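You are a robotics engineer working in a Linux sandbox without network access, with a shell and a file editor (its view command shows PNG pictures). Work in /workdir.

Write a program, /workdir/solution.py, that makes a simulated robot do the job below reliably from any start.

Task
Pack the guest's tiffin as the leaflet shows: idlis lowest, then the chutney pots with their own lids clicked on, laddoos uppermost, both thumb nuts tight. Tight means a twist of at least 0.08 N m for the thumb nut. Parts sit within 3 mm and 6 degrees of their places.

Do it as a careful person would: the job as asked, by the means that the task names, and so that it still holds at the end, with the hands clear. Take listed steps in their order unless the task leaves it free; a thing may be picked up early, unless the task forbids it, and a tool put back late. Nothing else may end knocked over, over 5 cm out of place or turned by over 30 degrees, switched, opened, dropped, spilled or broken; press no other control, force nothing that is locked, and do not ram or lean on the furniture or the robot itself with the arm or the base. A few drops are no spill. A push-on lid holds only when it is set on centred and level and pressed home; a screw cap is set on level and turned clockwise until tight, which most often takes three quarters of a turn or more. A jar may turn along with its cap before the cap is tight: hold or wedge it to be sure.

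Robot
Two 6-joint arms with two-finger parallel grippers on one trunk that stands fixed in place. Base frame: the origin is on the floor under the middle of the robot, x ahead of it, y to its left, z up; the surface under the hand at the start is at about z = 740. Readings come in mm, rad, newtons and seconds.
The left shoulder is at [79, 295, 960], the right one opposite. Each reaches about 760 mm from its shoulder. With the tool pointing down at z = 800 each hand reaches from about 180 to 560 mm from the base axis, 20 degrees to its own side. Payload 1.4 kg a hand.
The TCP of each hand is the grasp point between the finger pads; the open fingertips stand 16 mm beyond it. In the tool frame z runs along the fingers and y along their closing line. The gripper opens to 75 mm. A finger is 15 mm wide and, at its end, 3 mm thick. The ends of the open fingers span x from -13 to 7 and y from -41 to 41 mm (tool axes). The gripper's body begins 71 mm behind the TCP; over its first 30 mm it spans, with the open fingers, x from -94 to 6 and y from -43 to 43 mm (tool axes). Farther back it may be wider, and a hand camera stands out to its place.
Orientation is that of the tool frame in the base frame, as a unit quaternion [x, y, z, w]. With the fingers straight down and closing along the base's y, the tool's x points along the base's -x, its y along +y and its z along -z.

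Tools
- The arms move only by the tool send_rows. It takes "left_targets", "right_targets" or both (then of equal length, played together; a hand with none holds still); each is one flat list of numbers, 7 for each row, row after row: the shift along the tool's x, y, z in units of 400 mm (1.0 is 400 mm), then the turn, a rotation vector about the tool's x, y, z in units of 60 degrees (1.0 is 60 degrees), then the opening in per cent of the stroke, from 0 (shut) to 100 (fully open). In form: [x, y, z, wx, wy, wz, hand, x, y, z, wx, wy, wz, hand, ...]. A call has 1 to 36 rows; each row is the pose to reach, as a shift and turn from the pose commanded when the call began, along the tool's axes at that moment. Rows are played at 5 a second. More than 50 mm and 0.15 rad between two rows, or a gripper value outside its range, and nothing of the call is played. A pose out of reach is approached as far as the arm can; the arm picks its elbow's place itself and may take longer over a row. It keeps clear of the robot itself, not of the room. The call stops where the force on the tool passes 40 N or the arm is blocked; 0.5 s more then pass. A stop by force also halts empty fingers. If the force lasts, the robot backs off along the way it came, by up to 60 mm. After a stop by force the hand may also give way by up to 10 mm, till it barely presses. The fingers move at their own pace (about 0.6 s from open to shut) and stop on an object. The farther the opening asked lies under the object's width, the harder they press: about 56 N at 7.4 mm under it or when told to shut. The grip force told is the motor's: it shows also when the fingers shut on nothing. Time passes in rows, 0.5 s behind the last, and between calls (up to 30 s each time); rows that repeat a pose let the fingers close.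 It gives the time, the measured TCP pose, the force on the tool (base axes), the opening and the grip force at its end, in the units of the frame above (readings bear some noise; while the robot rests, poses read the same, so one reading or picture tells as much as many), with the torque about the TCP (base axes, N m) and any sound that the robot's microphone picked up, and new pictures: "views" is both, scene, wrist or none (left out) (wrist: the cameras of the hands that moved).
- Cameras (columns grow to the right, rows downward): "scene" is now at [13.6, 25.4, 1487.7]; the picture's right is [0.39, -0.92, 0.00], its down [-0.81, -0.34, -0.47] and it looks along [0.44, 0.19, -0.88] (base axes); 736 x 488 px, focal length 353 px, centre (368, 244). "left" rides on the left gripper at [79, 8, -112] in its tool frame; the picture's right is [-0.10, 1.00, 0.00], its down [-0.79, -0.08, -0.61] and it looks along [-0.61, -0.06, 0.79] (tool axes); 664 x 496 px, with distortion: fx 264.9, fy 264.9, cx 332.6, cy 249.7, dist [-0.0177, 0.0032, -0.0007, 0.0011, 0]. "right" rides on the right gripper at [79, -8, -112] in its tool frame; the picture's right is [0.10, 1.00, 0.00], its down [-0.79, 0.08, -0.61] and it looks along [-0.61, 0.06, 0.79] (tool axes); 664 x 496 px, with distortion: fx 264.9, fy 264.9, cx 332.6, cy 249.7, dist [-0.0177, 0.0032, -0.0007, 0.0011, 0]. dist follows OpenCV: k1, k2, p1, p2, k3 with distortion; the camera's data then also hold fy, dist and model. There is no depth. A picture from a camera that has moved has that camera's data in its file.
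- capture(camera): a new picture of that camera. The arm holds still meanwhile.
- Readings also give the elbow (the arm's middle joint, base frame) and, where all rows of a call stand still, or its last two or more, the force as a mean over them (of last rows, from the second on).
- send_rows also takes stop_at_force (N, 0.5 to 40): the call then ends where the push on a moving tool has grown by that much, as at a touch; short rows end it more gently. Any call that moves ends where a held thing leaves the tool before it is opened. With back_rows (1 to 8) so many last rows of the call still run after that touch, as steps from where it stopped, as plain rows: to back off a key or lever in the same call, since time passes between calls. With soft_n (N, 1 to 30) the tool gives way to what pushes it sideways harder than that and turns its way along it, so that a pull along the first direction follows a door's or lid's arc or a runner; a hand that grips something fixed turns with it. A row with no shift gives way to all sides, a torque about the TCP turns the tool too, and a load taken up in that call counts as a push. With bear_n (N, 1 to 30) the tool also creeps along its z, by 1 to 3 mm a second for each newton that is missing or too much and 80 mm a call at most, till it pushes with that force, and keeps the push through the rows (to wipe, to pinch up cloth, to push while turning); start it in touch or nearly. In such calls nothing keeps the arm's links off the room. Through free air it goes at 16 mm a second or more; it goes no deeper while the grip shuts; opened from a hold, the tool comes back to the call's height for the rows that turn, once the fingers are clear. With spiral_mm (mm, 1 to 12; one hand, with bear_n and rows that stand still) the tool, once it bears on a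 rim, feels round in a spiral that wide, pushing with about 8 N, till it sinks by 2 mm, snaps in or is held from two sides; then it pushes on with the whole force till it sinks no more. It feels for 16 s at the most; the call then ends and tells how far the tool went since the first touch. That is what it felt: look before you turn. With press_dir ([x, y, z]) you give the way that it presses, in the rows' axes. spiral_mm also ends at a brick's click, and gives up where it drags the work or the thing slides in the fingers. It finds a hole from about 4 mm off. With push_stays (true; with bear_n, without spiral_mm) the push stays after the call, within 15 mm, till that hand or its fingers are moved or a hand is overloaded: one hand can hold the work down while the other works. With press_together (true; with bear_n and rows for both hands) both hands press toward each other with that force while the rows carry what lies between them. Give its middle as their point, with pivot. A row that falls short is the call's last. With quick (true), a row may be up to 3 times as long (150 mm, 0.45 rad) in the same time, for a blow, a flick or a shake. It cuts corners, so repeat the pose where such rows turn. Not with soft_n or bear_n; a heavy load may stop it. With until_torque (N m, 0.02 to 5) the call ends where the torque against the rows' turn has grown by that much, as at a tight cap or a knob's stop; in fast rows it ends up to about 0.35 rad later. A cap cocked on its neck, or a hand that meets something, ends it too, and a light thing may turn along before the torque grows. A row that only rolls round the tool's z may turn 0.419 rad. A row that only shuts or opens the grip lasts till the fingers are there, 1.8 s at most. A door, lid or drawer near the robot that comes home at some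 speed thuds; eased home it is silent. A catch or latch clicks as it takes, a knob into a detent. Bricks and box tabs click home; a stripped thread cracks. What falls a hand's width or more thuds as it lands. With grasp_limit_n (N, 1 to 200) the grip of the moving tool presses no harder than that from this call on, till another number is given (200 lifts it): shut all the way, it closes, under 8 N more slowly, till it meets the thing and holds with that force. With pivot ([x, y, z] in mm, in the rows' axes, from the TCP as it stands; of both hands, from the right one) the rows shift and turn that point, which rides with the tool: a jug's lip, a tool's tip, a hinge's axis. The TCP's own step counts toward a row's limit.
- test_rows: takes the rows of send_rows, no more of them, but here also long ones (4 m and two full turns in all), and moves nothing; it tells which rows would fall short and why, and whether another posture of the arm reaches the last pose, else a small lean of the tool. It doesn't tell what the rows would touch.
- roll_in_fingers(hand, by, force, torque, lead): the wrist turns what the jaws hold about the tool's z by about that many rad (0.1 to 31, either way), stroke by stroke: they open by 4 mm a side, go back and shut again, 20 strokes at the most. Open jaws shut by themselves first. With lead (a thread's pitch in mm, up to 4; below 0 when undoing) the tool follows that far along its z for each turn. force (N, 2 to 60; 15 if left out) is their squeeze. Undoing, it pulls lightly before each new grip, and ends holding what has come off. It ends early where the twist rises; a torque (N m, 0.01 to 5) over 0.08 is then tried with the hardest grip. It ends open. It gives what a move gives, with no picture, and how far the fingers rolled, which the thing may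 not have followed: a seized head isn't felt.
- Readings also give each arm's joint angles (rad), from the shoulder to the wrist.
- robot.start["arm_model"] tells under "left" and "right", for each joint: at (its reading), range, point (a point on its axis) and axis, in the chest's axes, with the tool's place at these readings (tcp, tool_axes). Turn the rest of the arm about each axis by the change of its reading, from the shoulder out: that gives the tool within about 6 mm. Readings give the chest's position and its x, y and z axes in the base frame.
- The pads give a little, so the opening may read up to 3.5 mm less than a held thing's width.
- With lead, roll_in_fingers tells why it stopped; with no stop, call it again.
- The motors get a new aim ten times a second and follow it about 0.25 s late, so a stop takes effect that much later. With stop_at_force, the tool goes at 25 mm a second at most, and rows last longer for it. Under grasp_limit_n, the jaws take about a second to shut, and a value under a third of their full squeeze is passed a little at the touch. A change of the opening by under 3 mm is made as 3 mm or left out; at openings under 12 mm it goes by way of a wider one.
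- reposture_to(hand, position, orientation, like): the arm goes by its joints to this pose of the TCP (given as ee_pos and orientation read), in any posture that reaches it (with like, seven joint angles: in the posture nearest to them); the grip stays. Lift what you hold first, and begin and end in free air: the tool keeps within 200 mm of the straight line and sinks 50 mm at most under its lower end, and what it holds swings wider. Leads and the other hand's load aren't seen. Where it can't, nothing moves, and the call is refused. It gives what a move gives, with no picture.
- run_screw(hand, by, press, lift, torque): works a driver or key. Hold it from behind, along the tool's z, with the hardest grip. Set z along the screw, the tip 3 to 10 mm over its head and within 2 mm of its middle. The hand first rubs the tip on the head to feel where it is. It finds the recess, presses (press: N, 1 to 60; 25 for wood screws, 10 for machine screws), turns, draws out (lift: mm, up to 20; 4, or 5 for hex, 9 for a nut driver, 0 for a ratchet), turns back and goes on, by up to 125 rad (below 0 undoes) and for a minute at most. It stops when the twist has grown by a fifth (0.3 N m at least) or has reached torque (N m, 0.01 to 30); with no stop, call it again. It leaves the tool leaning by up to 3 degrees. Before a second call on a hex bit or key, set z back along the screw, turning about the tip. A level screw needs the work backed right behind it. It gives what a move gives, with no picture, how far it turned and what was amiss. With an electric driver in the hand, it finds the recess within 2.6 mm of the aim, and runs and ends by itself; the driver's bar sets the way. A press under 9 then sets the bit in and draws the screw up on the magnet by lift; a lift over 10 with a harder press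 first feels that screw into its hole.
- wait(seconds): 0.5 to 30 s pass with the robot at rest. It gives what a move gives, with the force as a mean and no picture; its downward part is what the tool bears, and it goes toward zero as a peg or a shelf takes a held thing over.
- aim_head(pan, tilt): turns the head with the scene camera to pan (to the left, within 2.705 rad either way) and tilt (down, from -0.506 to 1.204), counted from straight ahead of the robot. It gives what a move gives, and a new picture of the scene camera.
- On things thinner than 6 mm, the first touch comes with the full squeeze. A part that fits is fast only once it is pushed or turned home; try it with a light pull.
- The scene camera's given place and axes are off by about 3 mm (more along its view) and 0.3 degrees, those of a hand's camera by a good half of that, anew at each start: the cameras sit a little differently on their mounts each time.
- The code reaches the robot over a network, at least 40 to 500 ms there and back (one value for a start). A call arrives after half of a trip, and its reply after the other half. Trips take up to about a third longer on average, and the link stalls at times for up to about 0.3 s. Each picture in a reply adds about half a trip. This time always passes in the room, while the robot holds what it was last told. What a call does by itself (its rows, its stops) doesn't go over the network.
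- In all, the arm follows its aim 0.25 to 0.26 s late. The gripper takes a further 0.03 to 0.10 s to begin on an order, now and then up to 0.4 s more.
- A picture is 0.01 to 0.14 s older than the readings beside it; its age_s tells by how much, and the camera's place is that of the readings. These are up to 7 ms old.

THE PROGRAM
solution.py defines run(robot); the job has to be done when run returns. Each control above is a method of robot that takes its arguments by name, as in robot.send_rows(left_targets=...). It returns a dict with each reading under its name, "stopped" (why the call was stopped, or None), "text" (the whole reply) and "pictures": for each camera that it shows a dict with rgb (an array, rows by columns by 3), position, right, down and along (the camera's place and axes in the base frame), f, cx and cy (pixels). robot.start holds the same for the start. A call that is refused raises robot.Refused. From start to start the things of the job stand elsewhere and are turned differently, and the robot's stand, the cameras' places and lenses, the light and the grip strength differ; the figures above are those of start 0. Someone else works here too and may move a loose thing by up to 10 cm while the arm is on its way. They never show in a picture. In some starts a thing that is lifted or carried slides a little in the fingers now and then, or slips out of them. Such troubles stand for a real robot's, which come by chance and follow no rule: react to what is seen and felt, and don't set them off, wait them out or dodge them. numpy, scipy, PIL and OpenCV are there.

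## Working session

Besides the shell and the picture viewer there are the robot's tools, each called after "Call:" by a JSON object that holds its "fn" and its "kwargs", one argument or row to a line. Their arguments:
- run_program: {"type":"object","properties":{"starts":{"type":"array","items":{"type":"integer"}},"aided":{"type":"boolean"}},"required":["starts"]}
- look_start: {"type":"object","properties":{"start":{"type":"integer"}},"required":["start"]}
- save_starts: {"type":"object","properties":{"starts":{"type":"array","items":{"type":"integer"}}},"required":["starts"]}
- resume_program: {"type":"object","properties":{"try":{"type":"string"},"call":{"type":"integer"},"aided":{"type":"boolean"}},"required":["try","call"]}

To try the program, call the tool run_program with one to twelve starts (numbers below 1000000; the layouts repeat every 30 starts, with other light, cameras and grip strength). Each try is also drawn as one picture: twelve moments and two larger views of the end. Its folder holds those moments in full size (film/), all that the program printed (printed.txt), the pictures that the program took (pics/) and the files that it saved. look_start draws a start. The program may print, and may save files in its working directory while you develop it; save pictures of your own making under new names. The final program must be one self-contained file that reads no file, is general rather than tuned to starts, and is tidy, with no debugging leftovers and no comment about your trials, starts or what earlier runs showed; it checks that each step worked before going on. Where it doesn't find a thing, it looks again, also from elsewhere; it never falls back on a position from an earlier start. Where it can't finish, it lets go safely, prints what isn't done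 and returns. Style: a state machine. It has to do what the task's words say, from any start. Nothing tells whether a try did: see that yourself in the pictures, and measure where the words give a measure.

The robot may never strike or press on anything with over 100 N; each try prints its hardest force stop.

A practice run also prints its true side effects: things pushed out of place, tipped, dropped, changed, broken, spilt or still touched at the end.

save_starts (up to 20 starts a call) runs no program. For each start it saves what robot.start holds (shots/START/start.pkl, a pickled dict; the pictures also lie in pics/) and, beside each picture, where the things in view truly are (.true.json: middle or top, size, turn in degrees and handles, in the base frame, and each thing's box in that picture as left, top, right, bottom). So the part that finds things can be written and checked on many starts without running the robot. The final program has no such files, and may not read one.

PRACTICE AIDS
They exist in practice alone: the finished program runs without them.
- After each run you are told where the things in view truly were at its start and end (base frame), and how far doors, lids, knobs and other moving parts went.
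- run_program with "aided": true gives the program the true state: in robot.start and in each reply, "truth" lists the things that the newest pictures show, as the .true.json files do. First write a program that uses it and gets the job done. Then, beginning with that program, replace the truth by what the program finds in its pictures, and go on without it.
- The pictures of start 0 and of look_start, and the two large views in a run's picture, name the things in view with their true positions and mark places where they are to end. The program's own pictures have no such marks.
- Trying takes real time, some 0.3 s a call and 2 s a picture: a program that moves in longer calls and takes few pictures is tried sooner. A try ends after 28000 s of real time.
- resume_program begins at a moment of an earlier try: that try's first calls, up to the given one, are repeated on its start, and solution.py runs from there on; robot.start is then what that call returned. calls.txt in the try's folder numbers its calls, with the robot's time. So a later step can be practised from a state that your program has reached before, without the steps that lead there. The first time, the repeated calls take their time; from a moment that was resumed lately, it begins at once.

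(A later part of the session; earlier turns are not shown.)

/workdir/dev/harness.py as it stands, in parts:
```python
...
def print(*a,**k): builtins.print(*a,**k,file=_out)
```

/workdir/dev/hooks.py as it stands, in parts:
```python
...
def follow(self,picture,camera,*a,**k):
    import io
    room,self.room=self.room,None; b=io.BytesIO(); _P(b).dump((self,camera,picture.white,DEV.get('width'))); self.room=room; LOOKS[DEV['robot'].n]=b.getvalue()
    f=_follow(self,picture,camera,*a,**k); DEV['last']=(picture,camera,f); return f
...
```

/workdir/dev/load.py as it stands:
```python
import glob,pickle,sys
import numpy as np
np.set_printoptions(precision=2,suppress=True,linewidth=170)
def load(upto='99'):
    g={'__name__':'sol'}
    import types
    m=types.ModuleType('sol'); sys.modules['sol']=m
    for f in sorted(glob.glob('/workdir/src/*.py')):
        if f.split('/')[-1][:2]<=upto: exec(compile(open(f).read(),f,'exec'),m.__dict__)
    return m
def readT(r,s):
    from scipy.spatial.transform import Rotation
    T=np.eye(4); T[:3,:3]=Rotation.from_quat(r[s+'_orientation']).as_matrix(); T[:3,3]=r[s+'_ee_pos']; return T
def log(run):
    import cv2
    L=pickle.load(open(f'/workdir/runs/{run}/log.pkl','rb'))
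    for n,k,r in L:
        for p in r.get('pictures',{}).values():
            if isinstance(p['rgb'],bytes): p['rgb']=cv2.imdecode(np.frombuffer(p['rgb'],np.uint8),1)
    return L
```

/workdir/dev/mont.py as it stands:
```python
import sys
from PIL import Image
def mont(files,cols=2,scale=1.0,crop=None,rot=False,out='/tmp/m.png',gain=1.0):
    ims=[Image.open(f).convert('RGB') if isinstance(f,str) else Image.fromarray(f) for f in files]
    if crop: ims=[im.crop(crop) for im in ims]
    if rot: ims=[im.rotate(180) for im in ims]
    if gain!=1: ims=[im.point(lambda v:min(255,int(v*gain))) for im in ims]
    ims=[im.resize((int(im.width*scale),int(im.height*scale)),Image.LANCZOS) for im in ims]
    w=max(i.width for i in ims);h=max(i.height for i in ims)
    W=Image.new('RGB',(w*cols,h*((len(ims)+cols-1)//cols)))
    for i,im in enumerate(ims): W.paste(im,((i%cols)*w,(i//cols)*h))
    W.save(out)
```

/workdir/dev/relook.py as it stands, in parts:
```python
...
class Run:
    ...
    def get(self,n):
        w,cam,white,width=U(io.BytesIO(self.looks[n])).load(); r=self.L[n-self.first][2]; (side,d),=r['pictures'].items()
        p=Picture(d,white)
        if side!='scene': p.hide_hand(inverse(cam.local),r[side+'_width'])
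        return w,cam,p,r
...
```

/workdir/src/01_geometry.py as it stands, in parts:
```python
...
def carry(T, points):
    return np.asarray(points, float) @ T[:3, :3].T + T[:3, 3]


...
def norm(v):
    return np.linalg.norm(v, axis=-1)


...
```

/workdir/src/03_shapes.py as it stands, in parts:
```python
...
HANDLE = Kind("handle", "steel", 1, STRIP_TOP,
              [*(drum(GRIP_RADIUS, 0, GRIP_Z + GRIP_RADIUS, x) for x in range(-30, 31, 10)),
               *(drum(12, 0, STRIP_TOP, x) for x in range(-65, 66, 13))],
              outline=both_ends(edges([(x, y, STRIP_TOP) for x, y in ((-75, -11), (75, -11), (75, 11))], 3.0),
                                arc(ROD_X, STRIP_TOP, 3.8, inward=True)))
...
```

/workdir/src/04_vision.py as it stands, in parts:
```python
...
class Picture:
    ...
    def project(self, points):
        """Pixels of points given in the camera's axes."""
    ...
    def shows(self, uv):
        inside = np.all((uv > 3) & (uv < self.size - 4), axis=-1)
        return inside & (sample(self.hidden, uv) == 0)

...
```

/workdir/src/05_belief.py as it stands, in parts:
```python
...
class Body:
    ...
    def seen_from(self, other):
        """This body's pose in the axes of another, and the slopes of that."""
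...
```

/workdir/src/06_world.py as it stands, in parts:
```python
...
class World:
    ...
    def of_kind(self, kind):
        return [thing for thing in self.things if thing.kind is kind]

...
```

```bash
cd /workdir; cat src/09_skills.py src/10_job.py; cat dev/harness.py dev/hooks.py dev/x2.py dev/mk.sh
```

```text
# ------------------------------------------------------------------ handling

FINGERTIPS = np.array([[0, 20, 10.0], [0, -20, 10.0]])
# Height of the underside of a part's holes above its foot.
HOLES_AT = {TIN: EAR_TOP - 3, LID: LID_TOP - 3, HANDLE: 0.0}


def marks_of(kind):
    """Two points of a part that tell how well it lies."""
    x = ROD_X if kind.skin is None else 0.0
    return np.array([[x, 0, HOLES_AT.get(kind, 0.0)], [-x, 0, HOLES_AT.get(kind, 0.0)]])


class Worker(Arm):
    """What one hand can do with the parts."""

    def sight(self, thing):
        """Makes sure that a thing is still where the hand is heading."""
        before = thing.pose()
        if thing not in self.look():
            raise Setback("the %s is not to be seen" % thing.kind.name)
        moved = twist_between(before, thing.pose())
        if norm(moved[3:]) > 10 or (thing.kind.skin is None and norm(moved[:3]) > 10 * DEG):
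            raise Setback("the %s has moved" % thing.kind.name)

    def grips(self, kind):
        width = GRIPS[kind].width
        return max(0.5 * width, width - 9, 1.8) < self.width < width + 6

    def pick(self, thing, grasp):
        kind, grip = thing.kind, GRIPS[thing.kind]

        def goal(back):
            return backed_off(thing.pose() @ grasp, back)

        self.set_fingers(grip.width + grip.gap, rows=1)
        self.go(shifted(goal(HOVER), 10 * UP))
        self.sight(thing)
        near = kind.height - grip.height + grip.depth + 4
        self.slide(goal(near), 10)
        self.sight(thing)
        self.settle(goal(near), FINGERTIPS, 2.0)
        self.slide(goal(0))
        if self.settle(goal(0), FINGERTIPS, 0.9) > 3:
            raise Setback("the fingers do not get down to the %s" % kind.name)
        self.set_fingers(0, grip.force, 3)
        if not self.grips(kind):
            raise Setback("the fingers missed the %s" % kind.name)
        in_hand = inverse(self.pose()) @ thing.pose()
        thing.pinch = carry(in_hand, pinch_of(kind, grasp)) * [1, 0, 1]
        self.load = thing
        thing.reset(self.tool, shifted(in_hand, thing.pinch - carry(in_hand, pinch_of(kind, grasp))), np.zeros(6))
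        thing.loosen(np.r_[np.array([2.5, 2.5, 4.0 if kind is TIN else 2.5]) * DEG, 1.2, 0.6, 1.2], thing.pinch)
        self.play([self.burdened(self.command, share) for share in (0.5, 1.0)])
        self.slide(shifted(self.pose(), 12 * UP))

    def watch(self, sliding=1.0):
        """Measures how the load sits in the fingers; tells whether it was seen."""
        thing = self.load
        if not self.grips(thing.kind):
            raise Setback("the %s has slipped out" % thing.kind.name)
        thing.jolt(0.2 * sliding)
        for frame in self.world.of_kind(FRAME):
            frame.jolt(0.04)
        return thing in self.look()

    def bring_over(self, target):
        """Carries the load over the pose target(); gives the tool's pose for each height above that."""
        thing, clutter = self.load, Clutter(self.world)
        placed = plan_place(self, clutter, thing.kind, target(), thing.local)[1]
        if placed is None:
            raise Setback("the %s cannot be put in as it is held" % thing.kind.name)
        variant = inverse(target()) @ placed

        def goal(height):
            return shifted(target() @ variant @ inverse(thing.local), height * UP)

        self.go(goal(rise_over(clutter, target())))
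        if not self.watch(2.0) and thing.kind in HOLES_AT:
            raise Setback("the %s is not to be seen in the fingers" % thing.kind.name)
        return goal

    def line_up(self, goal, height, tolerance):
        """Brings the load exactly over its place."""
        for _ in range(3):
            self.watch(0.4)
            marks = carry(self.load.local, marks_of(self.load.kind))
            if self.miss(goal(height), marks) < 1.3 * tolerance:
                return
            self.settle(goal(height), marks, tolerance)

    def let_go(self, base, wider):
        """Opens the fingers and rises clear."""
        self.play([self.burdened(self.command, share) for share in (-0.5, -1.0)])
        thing, self.load = self.load, None
        self.set_fingers(max(self.width, GRIPS[thing.kind].width) + wider, rows=3)
        placed = thing.pose()
        if base is None:
            thing.reset(None, pose(rot_z(yaw_of(placed)), [*placed[:2, 3], TABLE_Z]), spread(0.1, 3, 3, 0.2))
        else:
            thing.pass_to(base, spread(2, 1.5, 1.5, 1.5))
            if thing.kind.skin is not None or abs(yaw_of(thing.local)) > 90 * DEG:
                thing.local = thing.local @ pose(rot_z(np.pi if thing.kind.skin is None else -yaw_of(thing.local)), np.zeros(3))
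        grip = GRIPS[thing.kind]
        self.slide(shifted(self.pose(), (thing.kind.height - grip.height + grip.depth + 12) * UP))

    def set_down(self, base, target):
        """Puts the load on the table or into a tin."""
        thing = self.load
        goal = self.bring_over(target)
        heights = (12.0,) if base is None else (base.kind.height + 2, 5.0)
        for height in heights:
            self.slide(goal(height), 10)
            self.line_up(goal, height, 0.8 if base else 2.5)
        self.slide(goal(0))
        self.settle(goal(-0.3), carry(thing.local, marks_of(thing.kind)), 0.8 if base else 2.0, 3)
        self.let_go(base, 5 if base else 12)

    def thread(self, frame, base, target):
        """Lowers the load with its holes over the rods."""
        thing = self.load
        goal, marks = self.bring_over(target), marks_of(thing.kind)
        entry = carry(frame.pose(), ROD_TOP * UP)[2] - carry(target(), marks)[:, 2].mean()
        within = max(entry - 9, 1.0)

        def held_up(height):
            return (carry(thing.pose(), marks) - carry(target(), marks))[:, 2].max() - height

        for _ in range(5):
            self.slide(goal(entry + 5), 10)
            self.line_up(goal, entry + 4, 0.5)
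            self.slide(goal(within), 2.5)
            if self.watch(2.0) and held_up(within) < 4.5:
                break
        else:
            raise Setback("the %s does not go onto the rods" % thing.kind.name)
        for height in np.linspace(within, 4, 2 + int(within / 60))[1:]:
            if within > 6:
                self.slide(goal(height), 8)
                self.watch()
        self.slide(goal(-1.5), 3)
        self.watch()
        self.let_go(base, 10)

    def press(self, cap, tool):
        """Presses a pot's lid home with the shut fingers; tells whether it clicked."""
        def goal(height):
            return shifted(cap.pose() @ tool, height * UP)

        self.slide(goal(12))
        self.set_fingers(0, 10)
        self.look()
        self.slide(goal(3))
        self.settle(goal(3), FINGERTIPS * [1, 0, 1], 0.7)
        self.slide(goal(-1), 2)
        start, tips = self.command, [0, 0, FINGER_END]
        for low, high in ((0, 12), (12, 21), (21, 30)):
            forces = [*np.linspace(low, high, 6)[1:], high]
            clicked = "click" in self.play([self.bearing(start, force, tips) for force in forces])["text"]
            if clicked:
                break
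        self.play([self.bearing(start, force, tips) for force in np.linspace(high, 0, 8)])
        self.slide(goal(25))
        return clicked


# ------------------------------------------------------------------ the job

TIN_FLOOR, TIN_PITCH, LID_SEAT, HANDLE_SEAT, CAP_SEAT = 2.5, 44.0, 43.0, 7.2, 24.0
IDLI_RING, POT_RING, LADDOO_RING = 26.0, 23.0, 26.5


@dataclass(eq=False)
class Step:
    """One picture of the leaflet: a part goes to `place`, in the axes of the part that `base` brought."""
    kind: Kind
    base: "Step" = None
    place: np.ndarray = None
    thing: Thing = None
    done: bool = False
    setbacks: int = 0

    def target(self):
        return self.place if self.base is None else self.base.thing.pose() @ self.place


def leaflet():
    steps = [Step(FRAME)]

    def add(kind, base, z, radius=0.0, degrees=0):
        steps.append(Step(kind, base, pose(np.eye(3), radius * heading(degrees * DEG) + z * UP)))
        return steps[-1]

    tin = add(TIN, steps[0], PLATE_TOP)
    for degrees in (210, 330, 90):
        add(IDLI, tin, TIN_FLOOR, IDLI_RING, degrees)
    tin = add(TIN, tin, TIN_PITCH)
    pots = [add(kind, tin, TIN_FLOOR, POT_RING, degrees) for kind, degrees in zip(POTS, (90, 270))]
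    for kind, pot in zip(CAPS, pots):
        add(kind, pot, CAP_SEAT)
    tin = add(TIN, tin, TIN_PITCH)
    for degrees in (45, 135, 225, 315):
        add(LADDOO, tin, TIN_FLOOR, LADDOO_RING, degrees)
    handle = add(HANDLE, add(LID, tin, LID_SEAT), HANDLE_SEAT)
    for degrees in (0, 180):
        add(NUT, handle, STRIP_TOP, ROD_X, degrees)
    return steps


@dataclass
class Move:
    """Bringing one thing to a step's place, or else to a spot on the table."""
    arm: Worker
    thing: Thing
    grasp: np.ndarray
    spot: np.ndarray = None


HEAD_VIEWS = ((0.55, 0.95), (-0.15, 1.0))
# x, y, yaw and pitch (degrees) from which each hand looks over its side of the table.
OVERVIEWS = {"left": ((400, 330, 0, 12), (380, 420, 25, 16), (330, 300, 75, 8), (330, 250, -80, 8), (400, 60, -35, 24)),
             "right": ((400, -200, 10, 12), (340, -260, -70, 8), (330, -200, 95, 8), (400, -20, 35, 24), (300, -80, 20, 0))}


class Job:
    """The state machine.  Each state is a method that does its work and returns the next state."""

    def __init__(self, robot):
        self.robot, self.world = robot, World()
        self.arms = [Worker(robot, self.world, side) for side in SIDES]
        self.head = Head(self.world)
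        self.steps = leaflet()
        self.move = None

    @property
    def step(self):
        return next((step for step in self.steps if not step.done), None)

    @property
    def frame(self):
        return self.steps[0].thing

    def run(self, state):
        while state is not None:
            try:
                state = state()
            except Setback as setback:
                print("Setback:", setback)
                state = self.recover

    def use(self, arm):
        for other in self.arms:
            if other is not arm:
                other.park()
        return arm

    def look_from_head(self, least=SURE):
        self.use(None)
        for pan, tilt in HEAD_VIEWS:
            picture = self.head.picture(self.robot.aim_head(pan=pan, tilt=tilt))
            self.world.follow(picture, self.head.camera)
            self.world.discover(picture, self.head.camera, self.world.unaccounted(), least)
            yield picture

    def look_from_hand(self, arm, least=SURE):
        for x, y, yaw, pitch in OVERVIEWS[arm.side]:
            self.use(arm).go(pose(tool_axes(yaw * DEG, pitch * DEG), [x, y, 960]))
            yield arm.look(least)

    # -------------------------------------------------------------- states

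    def survey(self):
        """Finds the parts and the room, and calibrates both hands against them."""
        for arm in self.arms:
            arm.find_fingers(Picture(self.robot.start["pictures"][arm.side]))
        for picture in self.look_from_head():
            self.world.room.take_in(picture, self.head.camera.pose())
        self.world.room.work_out(self.world.things)
        for arm in self.arms[::-1]:
            list(self.look_from_hand(arm))
        self.world.room.work_out(self.world.things)
        return self.choose

    def search(self):
        """Looks again, and from elsewhere, for what is missing."""
        for least in (SURE, TRUSTED):
            for _ in itertools.chain(self.look_from_head(least), *(self.look_from_hand(arm, least) for arm in self.arms)):
                if not self.world.unaccounted():
                    return self.choose
        return self.choose if self.supply() else self.finish

    def supply(self):
        """The things that could serve the present step."""
        if self.step.thing is not None:
            return [self.step.thing]
        return [thing for thing in self.world.of_kind(self.step.kind) if thing.loose]

    def choose(self):
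        """Plans the next move."""
        step = self.step
        if step is None or step.setbacks > 5:
            return self.finish
        if not self.supply():
            return self.search
        if step.kind is FRAME:
            step.thing = self.supply()[0]
            step.place, in_the_way = plan_stand(self.world, self.arms, step.thing)
            if in_the_way:
                return self.put_aside(in_the_way[0])
            if np.allclose(step.place, step.thing.pose()):
                step.done = True
                return self.choose
        plans = [(*plan_transfer(arm, self.world, thing, step.target()), arm, thing)
                 for thing in self.supply() for arm in self.arms]
        cost, grasp, arm, thing = min(plans, key=lambda plan: plan[0] + 0.5 * plan[2].parked)
        if grasp is None:
            return self.put_aside(self.supply()[0])
        self.move = Move(arm, thing, grasp)
        return self.fetch

    def put_aside(self, thing):
        """Plans to bring a thing to a free spot, in reach of both hands if it can be."""
        for hands in (self.arms, self.arms[:1], self.arms[1:]):
            for spot in plan_aside(self.world, hands, thing, self.steps[0].place):
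                cost, grasp, arm = min(((*plan_transfer(arm, self.world, thing, spot), arm) for arm in self.arms),
                                       key=lambda plan: plan[0])
                if grasp is not None:
                    self.move = Move(arm, thing, grasp, spot)
                    return self.fetch
        raise Setback("neither hand can take the %s" % thing.kind.name)

    def fetch(self):
        move = self.move
        self.use(move.arm).pick(move.thing, move.grasp)
        if move.spot is not None:
            return self.set_aside
        return self.thread if self.step.kind in HOLES_AT else self.screw if self.step.kind is NUT else self.put_in

    def set_aside(self):
        self.move.arm.set_down(None, lambda: self.move.spot)
        self.move.arm.look()
        return self.choose

    def put_in(self):
        step = self.step
        self.move.arm.set_down(step.base and step.base.thing, step.target)
        step.thing = self.move.thing
        return self.click_on if step.kind in CAPS else self.check

    def thread(self):
        step = self.step
        self.move.arm.thread(self.frame, step.base.thing, step.target)
        step.thing = self.move.thing
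        return self.check

    def click_on(self):
        arm, cap = self.move.arm, self.move.thing
        arm.look()
        R = tool_axes(np.arctan2(-arm.pose()[1, 0], -arm.pose()[0, 0]), 10 * DEG)
        arm.press(cap, inverse(cap.pose()) @ pose(R, carry(cap.pose(), cap.kind.height * UP) - R @ [1, 0, FINGER_END]))
        return self.check

    def screw(self):
        return self.finish

    def check(self):
        arm = self.move.arm
        arm.look()
        arm.slide(lifted(arm, arm.pose(), carry(self.step.target(), self.step.kind.height * UP)[2] + 70), 14)
        arm.look()
        self.step.done = True
        return self.choose

    def recover(self):
        self.step.setbacks += 1
        arm = self.move and self.move.arm
        if arm and arm.load:
            return self.finish
        if arm:
            arm.set_fingers(arm.width + 6)
            arm.slide(lifted(arm, arm.pose(), arm.pose()[2, 3] + 70), 14)
            arm.look()
        return self.search if self.world.unaccounted() else self.choose

    def finish(self):
        for step in self.steps:
            if not step.done:
                print("Not done:", step.kind.name)


def run(robot):
    job = Job(robot)
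    job.run(job.survey)
# ---- dev harness: logging, overlays, saved states
import pickle, copyreg, glob, os, time, traceback
np.set_printoptions(precision=2, suppress=True, linewidth=170)
NAMES={'tiffin frame':FRAME,'tiffin tin':TIN,'tiffin lid':LID,'tiffin handle':HANDLE,'small idli':IDLI,'laddoo':LADDOO,'thumb nut':NUT,'green chutney pot':POTS[0],'red chutney pot':POTS[1],'green pot lid':CAPS[0],'red pot lid':CAPS[1]}
class Logged:
    def __init__(self, robot):
        self._r=robot; self.start=robot.start; self.Refused=robot.Refused; self.log=[('start',{},robot.start)]; self.n=0; self.truth=robot.start.get('truth',[])
    def __getattr__(self, name):
        f=getattr(self._r,name)
        def call(**kw):
            self.n+=1
            r=f(**kw); self.log.append((name,kw,r))
            if r.get('pictures') and 'truth' in r: self.truth=r['truth']
            if r.get('stopped'): print('   #%d STOP'%self.n,r['stopped'])
            for line in r['text'].split('\n'):
                if 'sound' in line or 'heard' in line or 'out of reach' in line: print('   #%d'%self.n,line)
            return r
        return call
    def save(self):
        for n,k,r in self.log:
            for p in r.get('pictures',{}).values():
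                if isinstance(p['rgb'],np.ndarray): p['rgb']=cv2.imencode('.png',p['rgb'])[1].tobytes()
        pickle.dump(self.log,open('log.pkl','wb'))
def overlay(p,cam,things,name,found={},scale=2):
    im=cv2.resize(np.clip(p.rgb*130/np.percentile(p.rgb,70),0,255).astype(np.uint8),None,fx=scale,fy=scale,interpolation=cv2.INTER_CUBIC)
    for t in things:
        Z=t.seen_from(cam)[0]
        if Z[2,3]<40: continue
        P,uv,n=contour(p,t.kind,Z); uv=uv[p.shows(uv)]
        if t.kind is FRAME: uv=np.vstack([uv,p.project(carry(Z,both_ends(arc(ROD_X,ROD_TOP,2.2,spacing=1.5))[:,:3]))])
        for a in uv: cv2.circle(im,tuple(((a+.5)*scale*16).astype(int)-8),10,(255,255,0) if t in found else (255,0,0),-1,cv2.LINE_AA,4)
    cv2.imwrite(name,im[:,:,::-1],[cv2.IMWRITE_JPEG_QUALITY,90])
def show(T):
    return '%s yaw %.1f tilt %.1f'%(np.round(T[:3,3],1),yaw_of(T)/DEG,tilt_of(T)/DEG)
class _P(pickle.Pickler):
    def persistent_id(self,o):
        if isinstance(o,Kind): return ('kind',o.name)
        if isinstance(o,Logged): return ('robot',)
        if isinstance(o,type) and globals().get(o.__name__) is o and o.__module__==World.__module__: return ('class',o.__name__)
def save_state(robot,state,tag):
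    with open('state_%04d_%s.pkl'%(robot.n,tag),'wb') as f: _P(f).dump(state)
def load_state(robot,path):
    class U(pickle.Unpickler):
        def persistent_load(self,k):
            return robot if k[0]=='robot' else globals()[k[1]] if k[0]=='class' else {q.name:q for q in KINDS}[k[1]]
    robot.n=int(os.path.basename(path).split('_')[1])
    return U(open(path,'rb')).load()

import builtins
_out=open('out.txt','w',buffering=1)
def print(*a,**k): builtins.print(*a,**k,file=_out)
# ---- dev hooks: overlays on each look, truth comparisons, saved states
DEV=dict(robot=None,job=None,tag=''); T0=time.time()
def layout(robot):
    f=[t for t in robot.start.get('truth',[]) if t['name']=='tiffin frame']
    return {(457,213):0,(467,232):2,(468,173):7,(491,67):21,(460,140):14,(474,154):20,(534,-5):28}.get(tuple(round(v) for v in f[0]['centre'][:2])) if f else None
def skip(job,*kinds):
    job.steps[:]=[s for s in job.steps if s.kind not in kinds]
_follow=World.follow
LOOKS={}
def follow(self,picture,camera,*a,**k):
    import io
    room,self.room=self.room,None; b=io.BytesIO(); _P(b).dump((self,camera,picture.white,DEV.get('width'))); self.room=room; LOOKS[DEV['robot'].n]=b.getvalue()
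    f=_follow(self,picture,camera,*a,**k); DEV['last']=(picture,camera,f); return f
World.follow=follow
def cmp(th):
    c=carry(th.pose(),[0,0,th.kind.height/2]); T=[t for t in DEV['robot'].truth if NAMES.get(t['name']) is th.kind]
    if not T: return ''
    t=min(T,key=lambda t:norm(c-t['centre']))
    return '' if norm(c-t['centre'])>30 else ' | truth %s yaw %d tilt %d z %s'%(np.array(t['centre']),t['yaw'],t['tilt'],t['foot_top_z'])
_look=Arm.look
def look(self,*a,**k):
    before=self.load.local if self.load else None; DEV['width']=self.width
    f=_look(self,*a,**k); p,cam,_=DEV['last']; n=self.robot.n
    overlay(p,cam,self.world.things,'o_%04d_%s.jpg'%(n,DEV['tag']),f)
    job=DEV['job']; th=self.load or (job.move.thing if job.move else None); o=''
    if th:
        o=' %s %s %s'%(th.kind.name,'%.2f/%.2f'%(f[th].support,f[th].seen) if th in f else 'UNSEEN',show(th.pose()))+cmp(th)
        if self.load: t=twist_between(before,th.local); o+=' inhand '+str(np.r_[t[:3]/DEG,t[3:]].round(1))
    d=[t.kind.name for t in self.world.things if t.doubted and t.loose]
    print('  #%d look %d%s'%(n,len(f),o),*(['doubted',d] if d else []))
    return f
Arm.look=look
_settle=Arm.settle
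def settle(self,goal,marks,*a,**k):
    m=self.miss(goal,marks); n=self.robot.n; r=_settle(self,goal,marks,*a,**k); print('    settle %.1f -> %.1f (%d)'%(m,r,self.robot.n-n)); return r
Arm.settle=settle
_sf=Arm.set_fingers
def set_fingers(self,opening,*a,**k):
    r=_sf(self,opening,*a,**k); print('    #%d fingers %.1f -> %.1f  F %.1f'%(self.robot.n,opening,self.width,r[self.side+'_grip_force'])); return r
Arm.set_fingers=set_fingers
def dev_run(robot,job,state,stop=lambda job,name:False):
    DEV.update(robot=robot,job=job)
    try:
        while state is not None:
            name=state.__name__; st=job.step; k=job.steps.index(st) if st else 99; DEV['tag']='%d%s'%(k,name); t0=time.process_time()
            if stop(job,name): break
            if name in ('choose','screw','tighten','click_on'): save_state(robot,job,DEV['tag'])
            print('#%d == %s step %d %s'%(robot.n,name,k,st and st.kind.name))
            try: state=state()
            except Setback as e: print('   SETBACK',e); state=job.recover
            if name=='choose' and job.move and state==job.fetch: m=job.move; print('   plan',m.arm.side,m.thing.kind.name,show(m.thing.pose()),'pitch %.0f'%(pitch_of(m.grasp)/DEG),'to',show(m.spot if m.spot is not None else job.step.target()),'%.1fs'%(time.process_time()-t0))
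            if name=='check' and st.base: print('   RESULT',st.kind.name,show(st.thing.local),'off',twist_between(st.place,st.thing.local)[3:].round(1))
    except Exception:
        print(traceback.format_exc())
    finally:
        robot.save(); pickle.dump(LOOKS,open('looks.pkl','wb')); print('END clock',robot.log[-1][2].get('clock'),'cpu %.0f'%time.process_time(),'real %.0f'%(time.time()-T0))
def resume(robot,path):
    robot=Logged(robot); job=load_state(robot,path)
    return robot,job
def run(robot):
    robot=Logged(robot); job=Job(robot); dev_run(robot,job,job.survey)
def run(robot):
    robot=Logged(robot); job=Job(robot); n=layout(robot); print('layout',n)
    if n==0: skip(job,LADDOO,*POTS,*CAPS)
    if n==21: skip(job,IDLI,LADDOO,*POTS,*CAPS)
    if n==2: skip(job,IDLI,LADDOO)
    if n==7: skip(job,IDLI,*POTS,*CAPS)
    dev_run(robot,job,job.survey)
#!/bin/bash
# mk.sh extra...: solution.py = src modules + harness + hooks + extra
cd /workdir; cat src/*.py dev/harness.py dev/hooks.py "$@" > solution.py; python3 -m py_compile solution.py
```

View /workdir/start0/pics/000_scene.png

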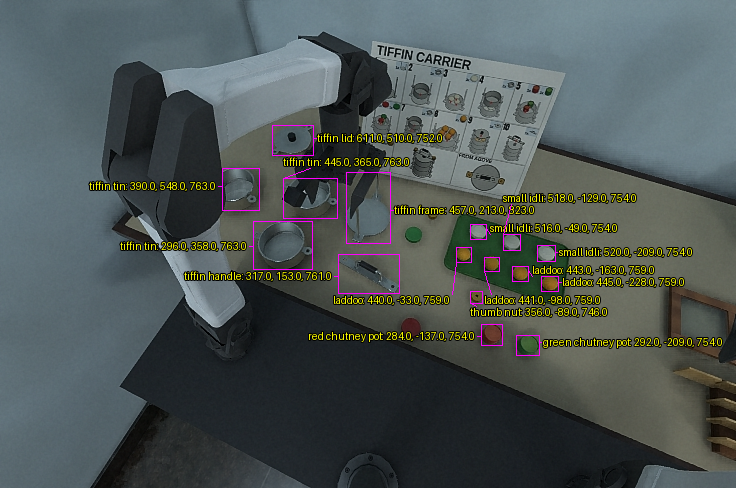

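```bash
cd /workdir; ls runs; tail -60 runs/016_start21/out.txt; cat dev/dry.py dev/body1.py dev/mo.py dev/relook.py
```

```text
003_start9
004_start0
005_start2
006_start0
006_start13
006_start3
007_start0
008_start0
009_start0
009_start14
009_start2
009_start21
009_start28
009_start7
010_start0
010_start2
011_start2
012_start28
013_start28
014_start20
015_start0
015_start21
016_start0
016_start2
016_start21
016_start7
017_start0
    settle 0.9 -> 0.8 (5)
    #165 fingers 0.0 -> 2.9  F 59.4
#167 == thread step 3 tin
  #169 look 11 tin 0.83/0.59 [399.2  11.  915.2] yaw 92.4 tilt 3.0 | truth [400.  11. 938.] yaw -88 tilt 2 z [912.0, 963.0] inhand [ 1.6 -0.7 -2.4 -1.7 -1.7 -0. ] doubted ['red pot lid']
  #171 look 11 tin 0.95/0.59 [398.2   9.  876.2] yaw 90.6 tilt 0.7 | truth [398.  10. 899.] yaw -90 tilt 1 z [875.0, 923.0] inhand [ 0.1 -0.  -0.   0.  -0.1  0.1] doubted ['red pot lid']
    settle 2.1 -> 0.7 (5)
  #177 look 11 tin 0.94/0.59 [400.8   8.8 876.6] yaw 90.3 tilt 0.5 | truth [401.   9. 900.] yaw -90 tilt 2 z [874.0, 925.0] inhand [ 0.  -0.   0.  -0.  -0.1  0. ] doubted ['red pot lid']
    settle 1.0 -> 0.7 (5)
  #183 look 11 tin 0.94/0.59 [399.6   9.6 874.6] yaw 90.3 tilt 0.1 | truth [400.  10. 897.] yaw -90 tilt 2 z [872.0, 923.0] inhand [ 0.  -0.  -0.  -0.1 -0.1  0.1] doubted ['red pot lid']
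    settle 1.0 -> 0.4 (1)
  #186 look 11 tin 0.92/0.55 [399.2   8.7 866.4] yaw 90.4 tilt 0.2 | truth [399.  10. 890.] yaw -90 tilt 1 z [865.0, 915.0] inhand [ 0.1 -0.1 -0.  -0.2 -0.3  0.3] doubted ['red pot lid']
  #188 look 12 tin 0.98/0.46 [399.    8.4 835. ] yaw 90.5 tilt 0.3 | truth [399.   9. 858.] yaw -91 tilt 1 z [833.0, 883.0] inhand [-0.3 -0.2 -0.2 -0.3  0.1  0.2] doubted ['red pot lid']
  #190 look 12 tin 0.97/0.46 [398.6   8.6 830.2] yaw 90.3 tilt 0.3 | truth [399.  10. 854.] yaw -91 tilt 1 z [828.0, 879.0] inhand [-0.   0.   0.   0.   0.1 -0.1] doubted ['red pot lid']
    #192 fingers 13.0 -> 12.7  F 0.0
#193 == check step 3 tin
  #194 look 12 tin 0.96/0.38 [397.6   6.8 824.2] yaw 90.1 tilt 1.5 | truth [398.   8. 848.] yaw -91 tilt 0 z [825.0, 871.0] doubted ['red pot lid']
  #196 look 11 tin 0.89/0.84 [400.    9.1 826.2] yaw 89.2 tilt 0.0 | truth [398.   8. 848.] yaw -91 tilt 0 z [825.0, 871.0] doubted ['red pot lid']
   RESULT tin [-0.2  0.4 40.5] yaw -0.0 tilt 0.6 off [-0.2  0.4 -3.5]
#196 == choose step 4 lid
   plan left lid [518.4 464.9 740.3] yaw 68.8 tilt 0.1 pitch 16 to [400.    9.  869.2] yaw 89.2 tilt 0.0 0.6s
#196 == fetch step 4 lid
    #197 fingers 40.0 -> 39.8  F 0.1
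  #199 look 6 lid 1.00/0.95 [518.1 464.7 740.4] yaw 68.8 tilt 0.1 | truth [516. 462. 752.] yaw -111 tilt 0 z [740.0, 765.0] doubted ['red pot lid']
  #201 look 5 lid 1.00/0.90 [518.  464.5 740.5] yaw 68.8 tilt 0.1 | truth [516. 462. 752.] yaw -111 tilt 0 z [740.0, 765.0] doubted ['red pot lid']
    settle 3.4 -> 1.4 (1)
    settle 2.0 -> 0.2 (1)
    #205 fingers 0.0 -> 20.8  F 47.4
#207 == thread step 4 lid
  #209 look 12 lid 0.92/0.88 [399.   11.9 915.9] yaw 88.8 tilt 1.2 | truth [398.  11. 926.] yaw -91 tilt 1 z [911.0, 940.0] inhand [ 0.4 -0.3  0.3 -0.1  0.1 -0.7]
  #211 look 12 lid 0.93/0.88 [399.6   9.7 906.4] yaw 89.2 tilt 0.1 | truth [399.   9. 916.] yaw -91 tilt 0 z [903.0, 929.0] inhand [ 0. -0.  0. -0.  0.  0.]
    settle 1.1 -> 0.4 (1)
  #213 look 12 lid 0.96/0.88 [399.    8.5 904.9] yaw 89.6 tilt 0.3 | truth [398.   7. 915.] yaw -90 tilt 0 z [902.0, 927.0] inhand [ 0.  0. -0.  0. -0. -0.]
    settle 0.7 -> 0.4 (2)
  #216 look 12 lid 0.95/0.88 [399.4   8.6 905.4] yaw 89.6 tilt 0.2 | truth [399.   8. 915.] yaw -90 tilt 0 z [902.0, 928.0] inhand [ 0. -0.  0. -0. -0.  0.]
  #218 look 12 lid 0.96/0.82 [399.2   8.6 895.5] yaw 89.6 tilt 0.2 | truth [398.   8. 905.] yaw -90 tilt 0 z [892.0, 918.0] inhand [-0.1  0.  -0.1  0.2 -0.  -0.3]
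  #220 look 12 lid 0.99/0.75 [398.9   8.9 873.3] yaw 89.6 tilt 0.4 | truth [398.   8. 883.] yaw -90 tilt 0 z [870.0, 896.0] inhand [ 0.  -0.  -0.  -0.1 -0.   0.2]
  #222 look 11 lid 0.98/0.75 [398.8   9.  869.7] yaw 89.6 tilt 0.3 | truth [398.   8. 879.] yaw -90 tilt 0 z [867.0, 892.0] inhand [ 0.  0.  0.  0.  0. -0.]
    #224 fingers 32.0 -> 31.9  F 0.1
#225 == check step 4 lid
  #226 look 13 lid 0.97/0.80 [398.4   9.2 867.5] yaw 89.4 tilt 0.3 | truth [398.   8. 877.] yaw -90 tilt 0 z [865.0, 890.0]
  #228 look 14 lid 0.96/0.88 [398.4   9.1 867.4] yaw 89.4 tilt 0.3 | truth [398.   8. 877.] yaw -90 tilt 0 z [865.0, 890.0]
   RESULT lid [ 0.2  1.  41.2] yaw -0.0 tilt 0.4 off [ 0.2  1.  -1.8]
#228 == choose step 5 handle
   plan left handle [327.3 108.2 740.1] yaw 69.9 tilt 0.1 pitch 24 to [398.4   9.2 874.6] yaw 89.4 tilt 0.3 0.1s
#228 == fetch step 5 handle
    #229 fingers 32.0 -> 31.9  F 0.1
  #231 look 9 handle 1.00/0.67 [327.3 108.2 740.1] yaw 69.9 tilt 0.1 | truth [326. 108. 761.] yaw -110 tilt 0 z [740.0, 783.0]
  #233 look 7 handle 1.00/0.66 [327.3 108.2 740.1] yaw 69.9 tilt 0.1 | truth [326. 108. 761.] yaw -110 tilt 0 z [740.0, 783.0]
    settle 3.0 -> 1.0 (1)
    settle 1.0 -> 1.0 (5)
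    #241 fingers 0.0 -> 13.0  F 50.7
#243 == thread step 5 handle
  #245 look 12 handle UNSEEN [398.5  12.6 914.4] yaw 89.5 tilt 0.9 | truth [398.  12. 935.] yaw -91 tilt 1 z [913.0, 958.0] inhand [ 0. -0. -0.  0.  0.  0.]
   SETBACK the handle is not to be seen in the fingers
#245 == recover step 5 handle
#245 == finish step 5 handle
Not done: handle
Not done: thumb nut
Not done: thumb nut
END clock 492.6 cpu 54 real 628
# dry planning of whole job from a survey log
import sys,time; sys.path.insert(0,'/workdir/dev')
from load import *; import load as LD; sol=LD.load(); from sol import *
def show(T): return '%s yaw %.0f'%(np.round(T[:3,3]),yaw_of(T)/DEG)
class R: pass
def surveyed(run):
    L=log(run); r=R(); r.start=L[0][2]; job=Job(r); w=job.world
    for i in (3,4):
        p=job.head.picture(L[i][2]); w.follow(p,job.head.camera); w.discover(p,job.head.camera,w.unaccounted(),0.55); w.room.take_in(p,job.head.camera.pose())
    w.room.work_out(w.things); return job
def dry(job):
    for n in range(40):
        t=time.time(); st=job.step
        if st is None: break
        try: s=job.choose()
        except Setback as e: print('SETBACK',st.kind.name,e); break
        if s!=job.fetch: print(st.kind.name,s.__name__); continue
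        m=job.move; T=m.spot if m.spot is not None else st.target()
        c=plan_transfer(m.arm,job.world,m.thing,T)[0]
        print(' %s%s %s p%.0f c%.1f %.0fs'%('ASIDE ' if m.spot is not None else '',m.thing.kind.name,m.arm.side[0],pitch_of(m.grasp)/DEG,c,time.time()-t),show(T) if m.spot is not None or st.base is None else '',end=';')
        if m.spot is not None or st.base is None: m.thing.local=T
        else: m.thing.parent=st.base.thing; m.thing.local=st.place
        if m.spot is None: st.thing=m.thing; st.done=True
    print()
if __name__=='__main__':
    for run in sys.argv[1:]: print(run); dry(surveyed(run))
import sys,re,pickle; sys.path.insert(0,'/workdir/dev')
from load import *; import load as LD; sol=LD.load('07'); from sol import *
st=pickle.load(open('/workdir/shots/0/start.pkl','rb')); c=Chain(st,'left')
D=[]
for side,y,yaw,pitch,z,t in pickle.load(open('/workdir/runs/017_start0/probe.pkl','rb')):
    m=re.search(r"\(row (\d+): the arm would meet the robot's body; short by ([\d.]+)",t)
    if not m: continue
    x=320-10*(int(m[1])-3)+float(m[2]); T=pose(tool_axes(yaw,pitch*DEG),[x,y,z]); P=carry(T,hand_points(45)); q=c.solve(T); _,pts,_=c.frames(q)
    D.append((T,pts))
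    print(y,'yaw %4.0f p%2d x %3.0f'%(yaw/DEG,pitch,x),'hand min x %3.0f at z %3.0f'%(P[:,0].min(),P[P[:,0].argmin(),2]),'mygap %3.0f'%np.maximum(P[:,0]-150,P[:,2]-925).min(),'mid',carry(T,[-44,0,-60]).round(),'wrist',pts[4].round())
pickle.dump(D,open('/tmp/body.pkl','wb'))
import sys,glob; sys.path.insert(0,'/workdir/dev')
from mont import mont
run=sys.argv[1]; fs=[glob.glob(f'/workdir/runs/{run}/o_{int(n):04d}*.jpg')[0] for n in sys.argv[2:] if n.isdigit()]
kw=dict(cols=2,scale=0.65,crop=(0,0,1328,720))
for a in sys.argv[2:]:
    if '=' in a: k,v=a.split('='); kw[k]=eval(v)
mont(fs,**kw)
import sys,time,io,pickle; sys.path.insert(0,'/workdir/dev')
from load import *; import load as LD; sol=LD.load(); from sol import *
NAMES={'tiffin frame':FRAME,'tiffin tin':TIN,'tiffin lid':LID,'tiffin handle':HANDLE,'small idli':IDLI,'laddoo':LADDOO,'thumb nut':NUT,'green chutney pot':POTS[0],'red chutney pot':POTS[1]}
class U(pickle.Unpickler):
    def persistent_load(self,k): return None if k[0]=='robot' else getattr(sol,k[1]) if k[0]=='class' else {q.name:q for q in KINDS}[k[1]]
class Run:
    def __init__(self,run):
        self.run=run; self.L=log(run); self.looks=pickle.load(open(f'/workdir/runs/{run}/looks.pkl','rb')); self.first=len(self.L)-1-max(self.looks) if False else 0
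        try: self.first=int(open(f'/workdir/runs/{run}/first.txt').read())
        except OSError: pass
    def get(self,n):
        w,cam,white,width=U(io.BytesIO(self.looks[n])).load(); r=self.L[n-self.first][2]; (side,d),=r['pictures'].items()
        p=Picture(d,white)
        if side!='scene': p.hide_hand(inverse(cam.local),r[side+'_width'])
        return w,cam,p,r
def overlay(p,cam,things,found={},scale=2):
    im=cv2.resize(np.clip(p.rgb*130/np.percentile(p.rgb,70),0,255).astype(np.uint8),None,fx=scale,fy=scale,interpolation=cv2.INTER_CUBIC)
    for t in things:
        Z=t.seen_from(cam)[0]
        if Z[2,3]<40: continue
        P,uv,n=contour(p,t.kind,Z); uv=uv[p.shows(uv)]
        for a in uv: cv2.circle(im,tuple(((a+.5)*scale*16).astype(int)-8),10,(255,255,0) if t in found else (255,0,0),-1,cv2.LINE_AA,4)
    return im
```

```bash
cd /workdir; export OMP_NUM_THREADS=1; python3 dev/mo.py 016_start21 231 233 245 228 "crop=(200,100,1128,800)" scale=0.8 cols=2
```

```text
(no output)
```

View /tmp/m.png

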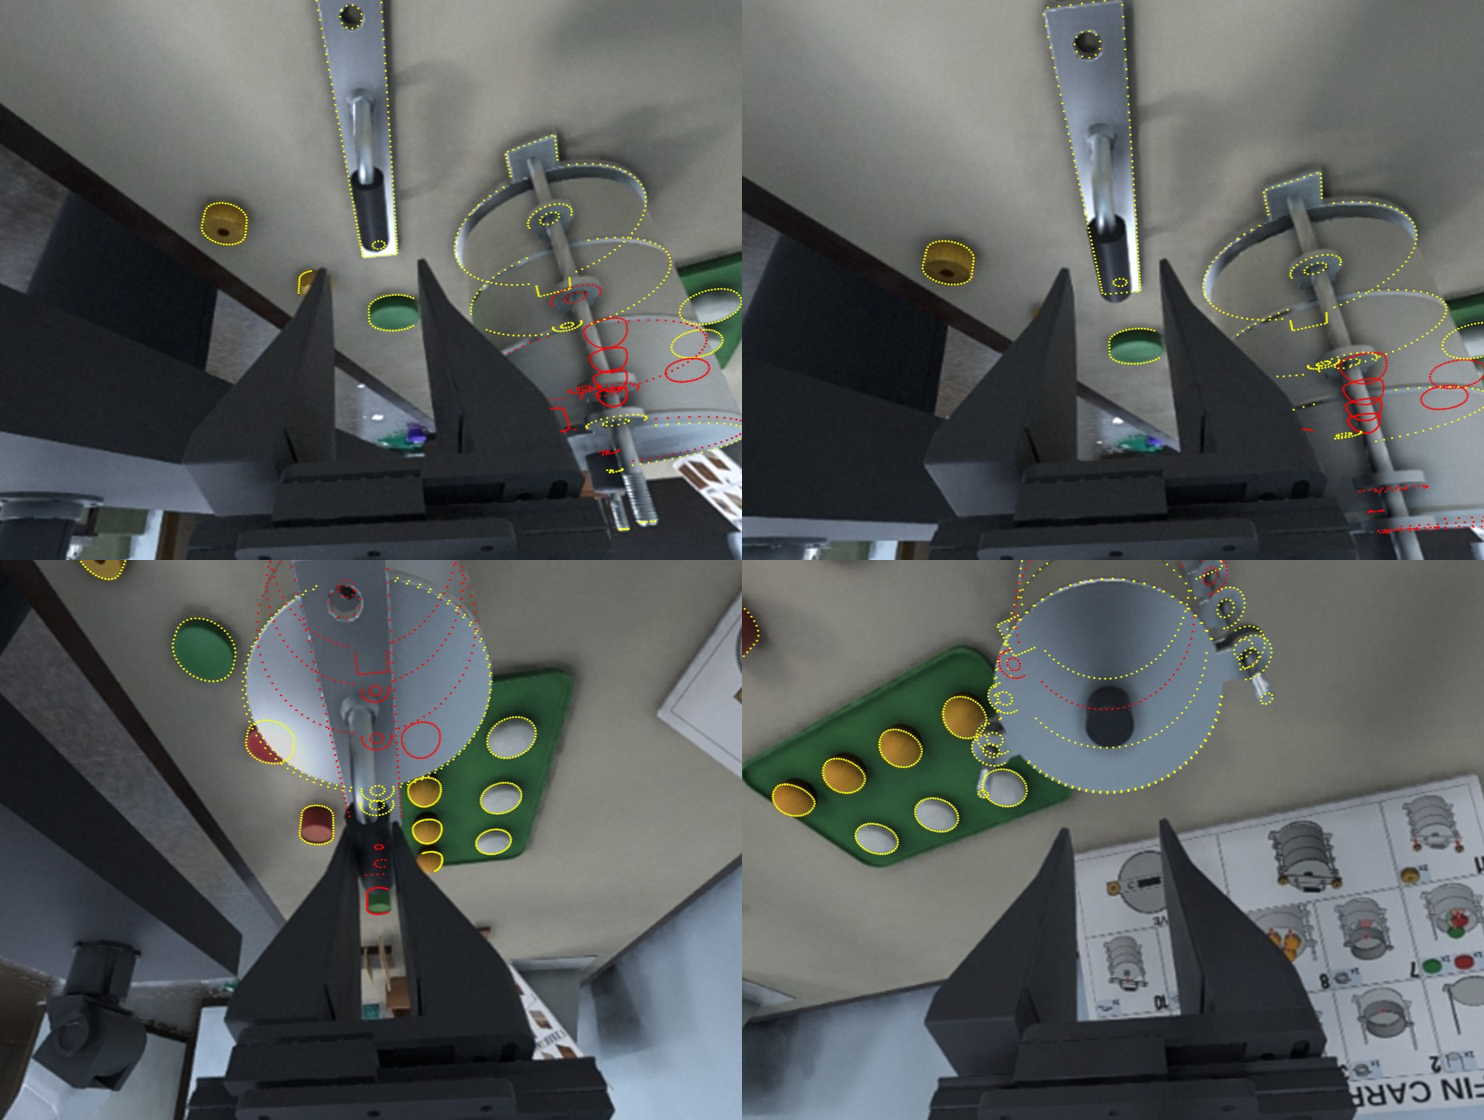

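```bash
cd /workdir; export OMP_NUM_THREADS=1; cat > /tmp/h1.py <<'E'
import sys; sys.path.insert(0,'/workdir/dev')
from relook import *
R=Run('016_start21'); ims=[]
for n in sorted(R.looks):
    w,cam,p,r=R.get(n)
    hs=w.of_kind(HANDLE)
    if not hs: continue
    Z=hs[0].seen_from(cam)[0]
    uv=p.project(carry(Z,[[0,0,20]]))[0]
    side=abs((Z[:3,3]/norm(Z[:3,3]))@Z[:3,1])
    if Z[2,3]>60 and p.shows(uv[None])[0] and norm(Z[:3,3])<330 and side>0.45:
        w.follow(p,cam); Z=hs[0].seen_from(cam)[0]
        s=6; im=cv2.resize(np.clip(p.rgb*130/np.percentile(p.rgb,70),0,255).astype(np.uint8),None,fx=s,fy=s,interpolation=cv2.INTER_CUBIC)
        for x in (-40,-30,-20,20,30,40):
            for z in (4,20,36):
                a=p.project(carry(Z,[[x,0,z]]))[0]; cv2.circle(im,tuple(((a+.5)*s).astype(int)),3,(255,0,0),-1)
        c=((uv+.5)*s).astype(int); im=np.pad(im,((400,400),(400,400),(0,0)))[c[1]:c[1]+800,c[0]:c[0]+800]
        print(n,norm(Z[:3,3]),side); ims.append((norm(Z[:3,3]),im))
ims.sort(key=lambda a:a[0])
cv2.imwrite('/tmp/m.png',np.hstack([i[1] for i in ims[:2]])[:,:,::-1])
E
python3 /tmp/h1.py
```

```text
Traceback (most recent call last):
  File "/tmp/h1.py", line 20, in <module>
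    cv2.imwrite('/tmp/m.png',np.hstack([i[1] for i in ims[:2]])[:,:,::-1])
                             ~~~~~~~~~^^^^^^^^^^^^^^^^^^^^^^^^^
ValueError: need at least one array to concatenate
```

View /tmp/m.png

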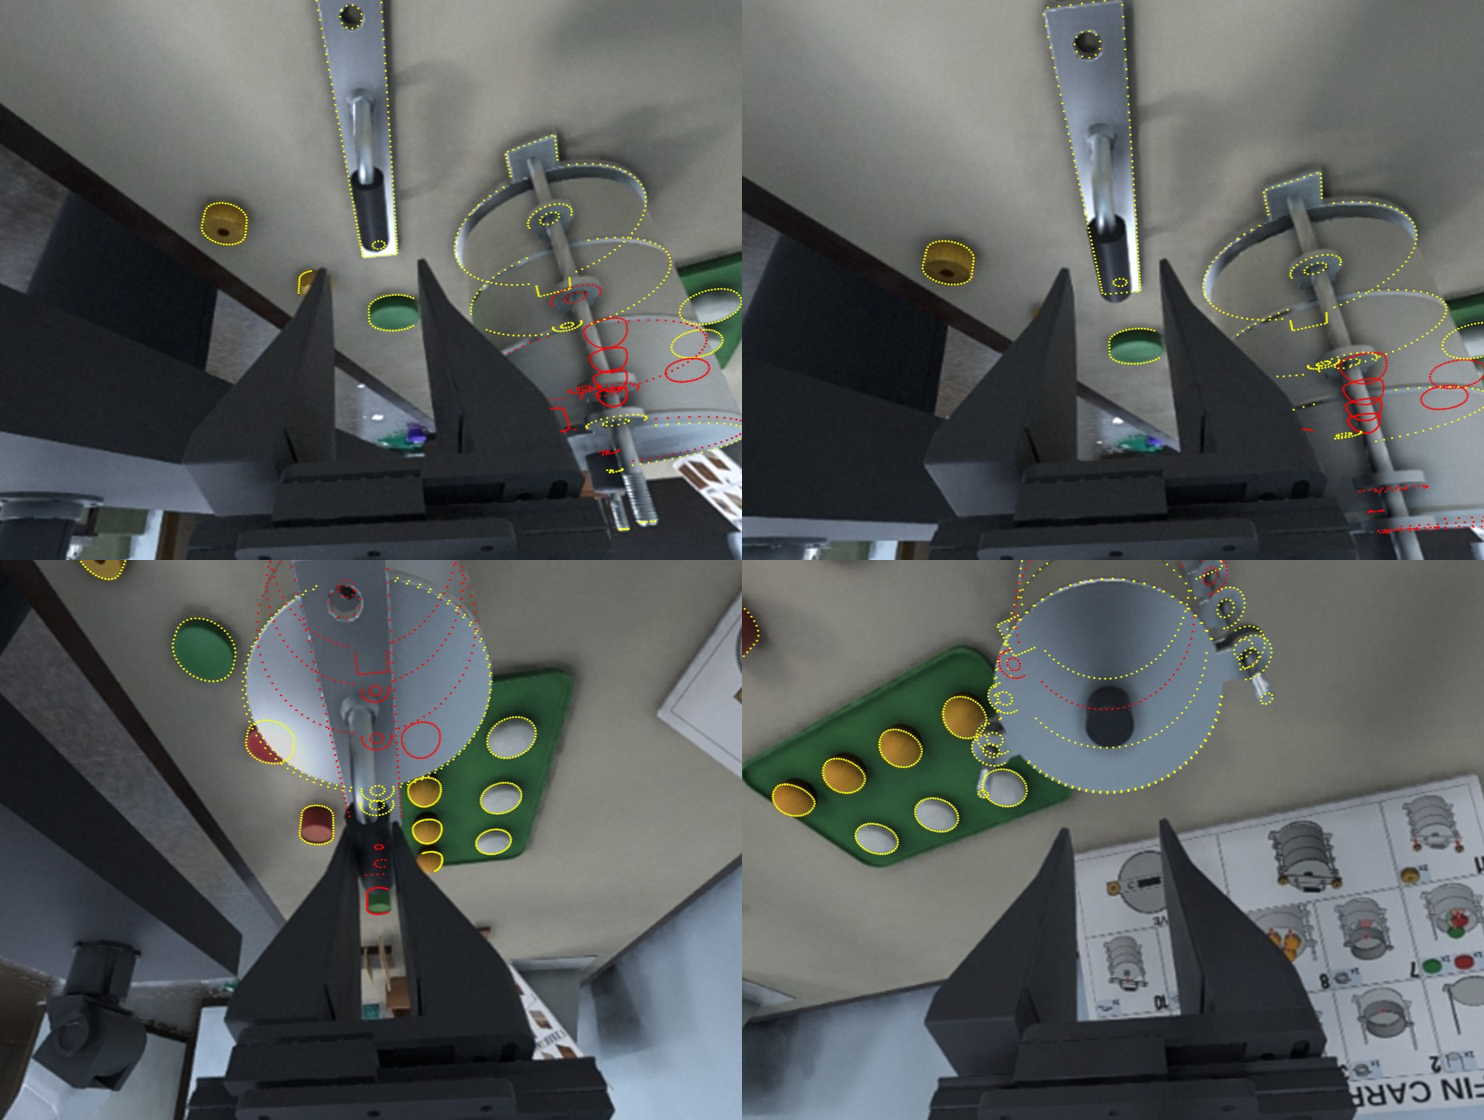

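```bash
cd /workdir; export OMP_NUM_THREADS=1; sed -i "s/R=Run('016_start21')/R=Run(sys.argv[1])/; s/<330 and side>0.45/<420 and side>0.3/" /tmp/h1.py; python3 /tmp/h1.py 016_start0
```

```text
Traceback (most recent call last):
  File "/tmp/h1.py", line 20, in <module>
    cv2.imwrite('/tmp/m.png',np.hstack([i[1] for i in ims[:2]])[:,:,::-1])
                             ~~~~~~~~~^^^^^^^^^^^^^^^^^^^^^^^^^
ValueError: need at least one array to concatenate
```

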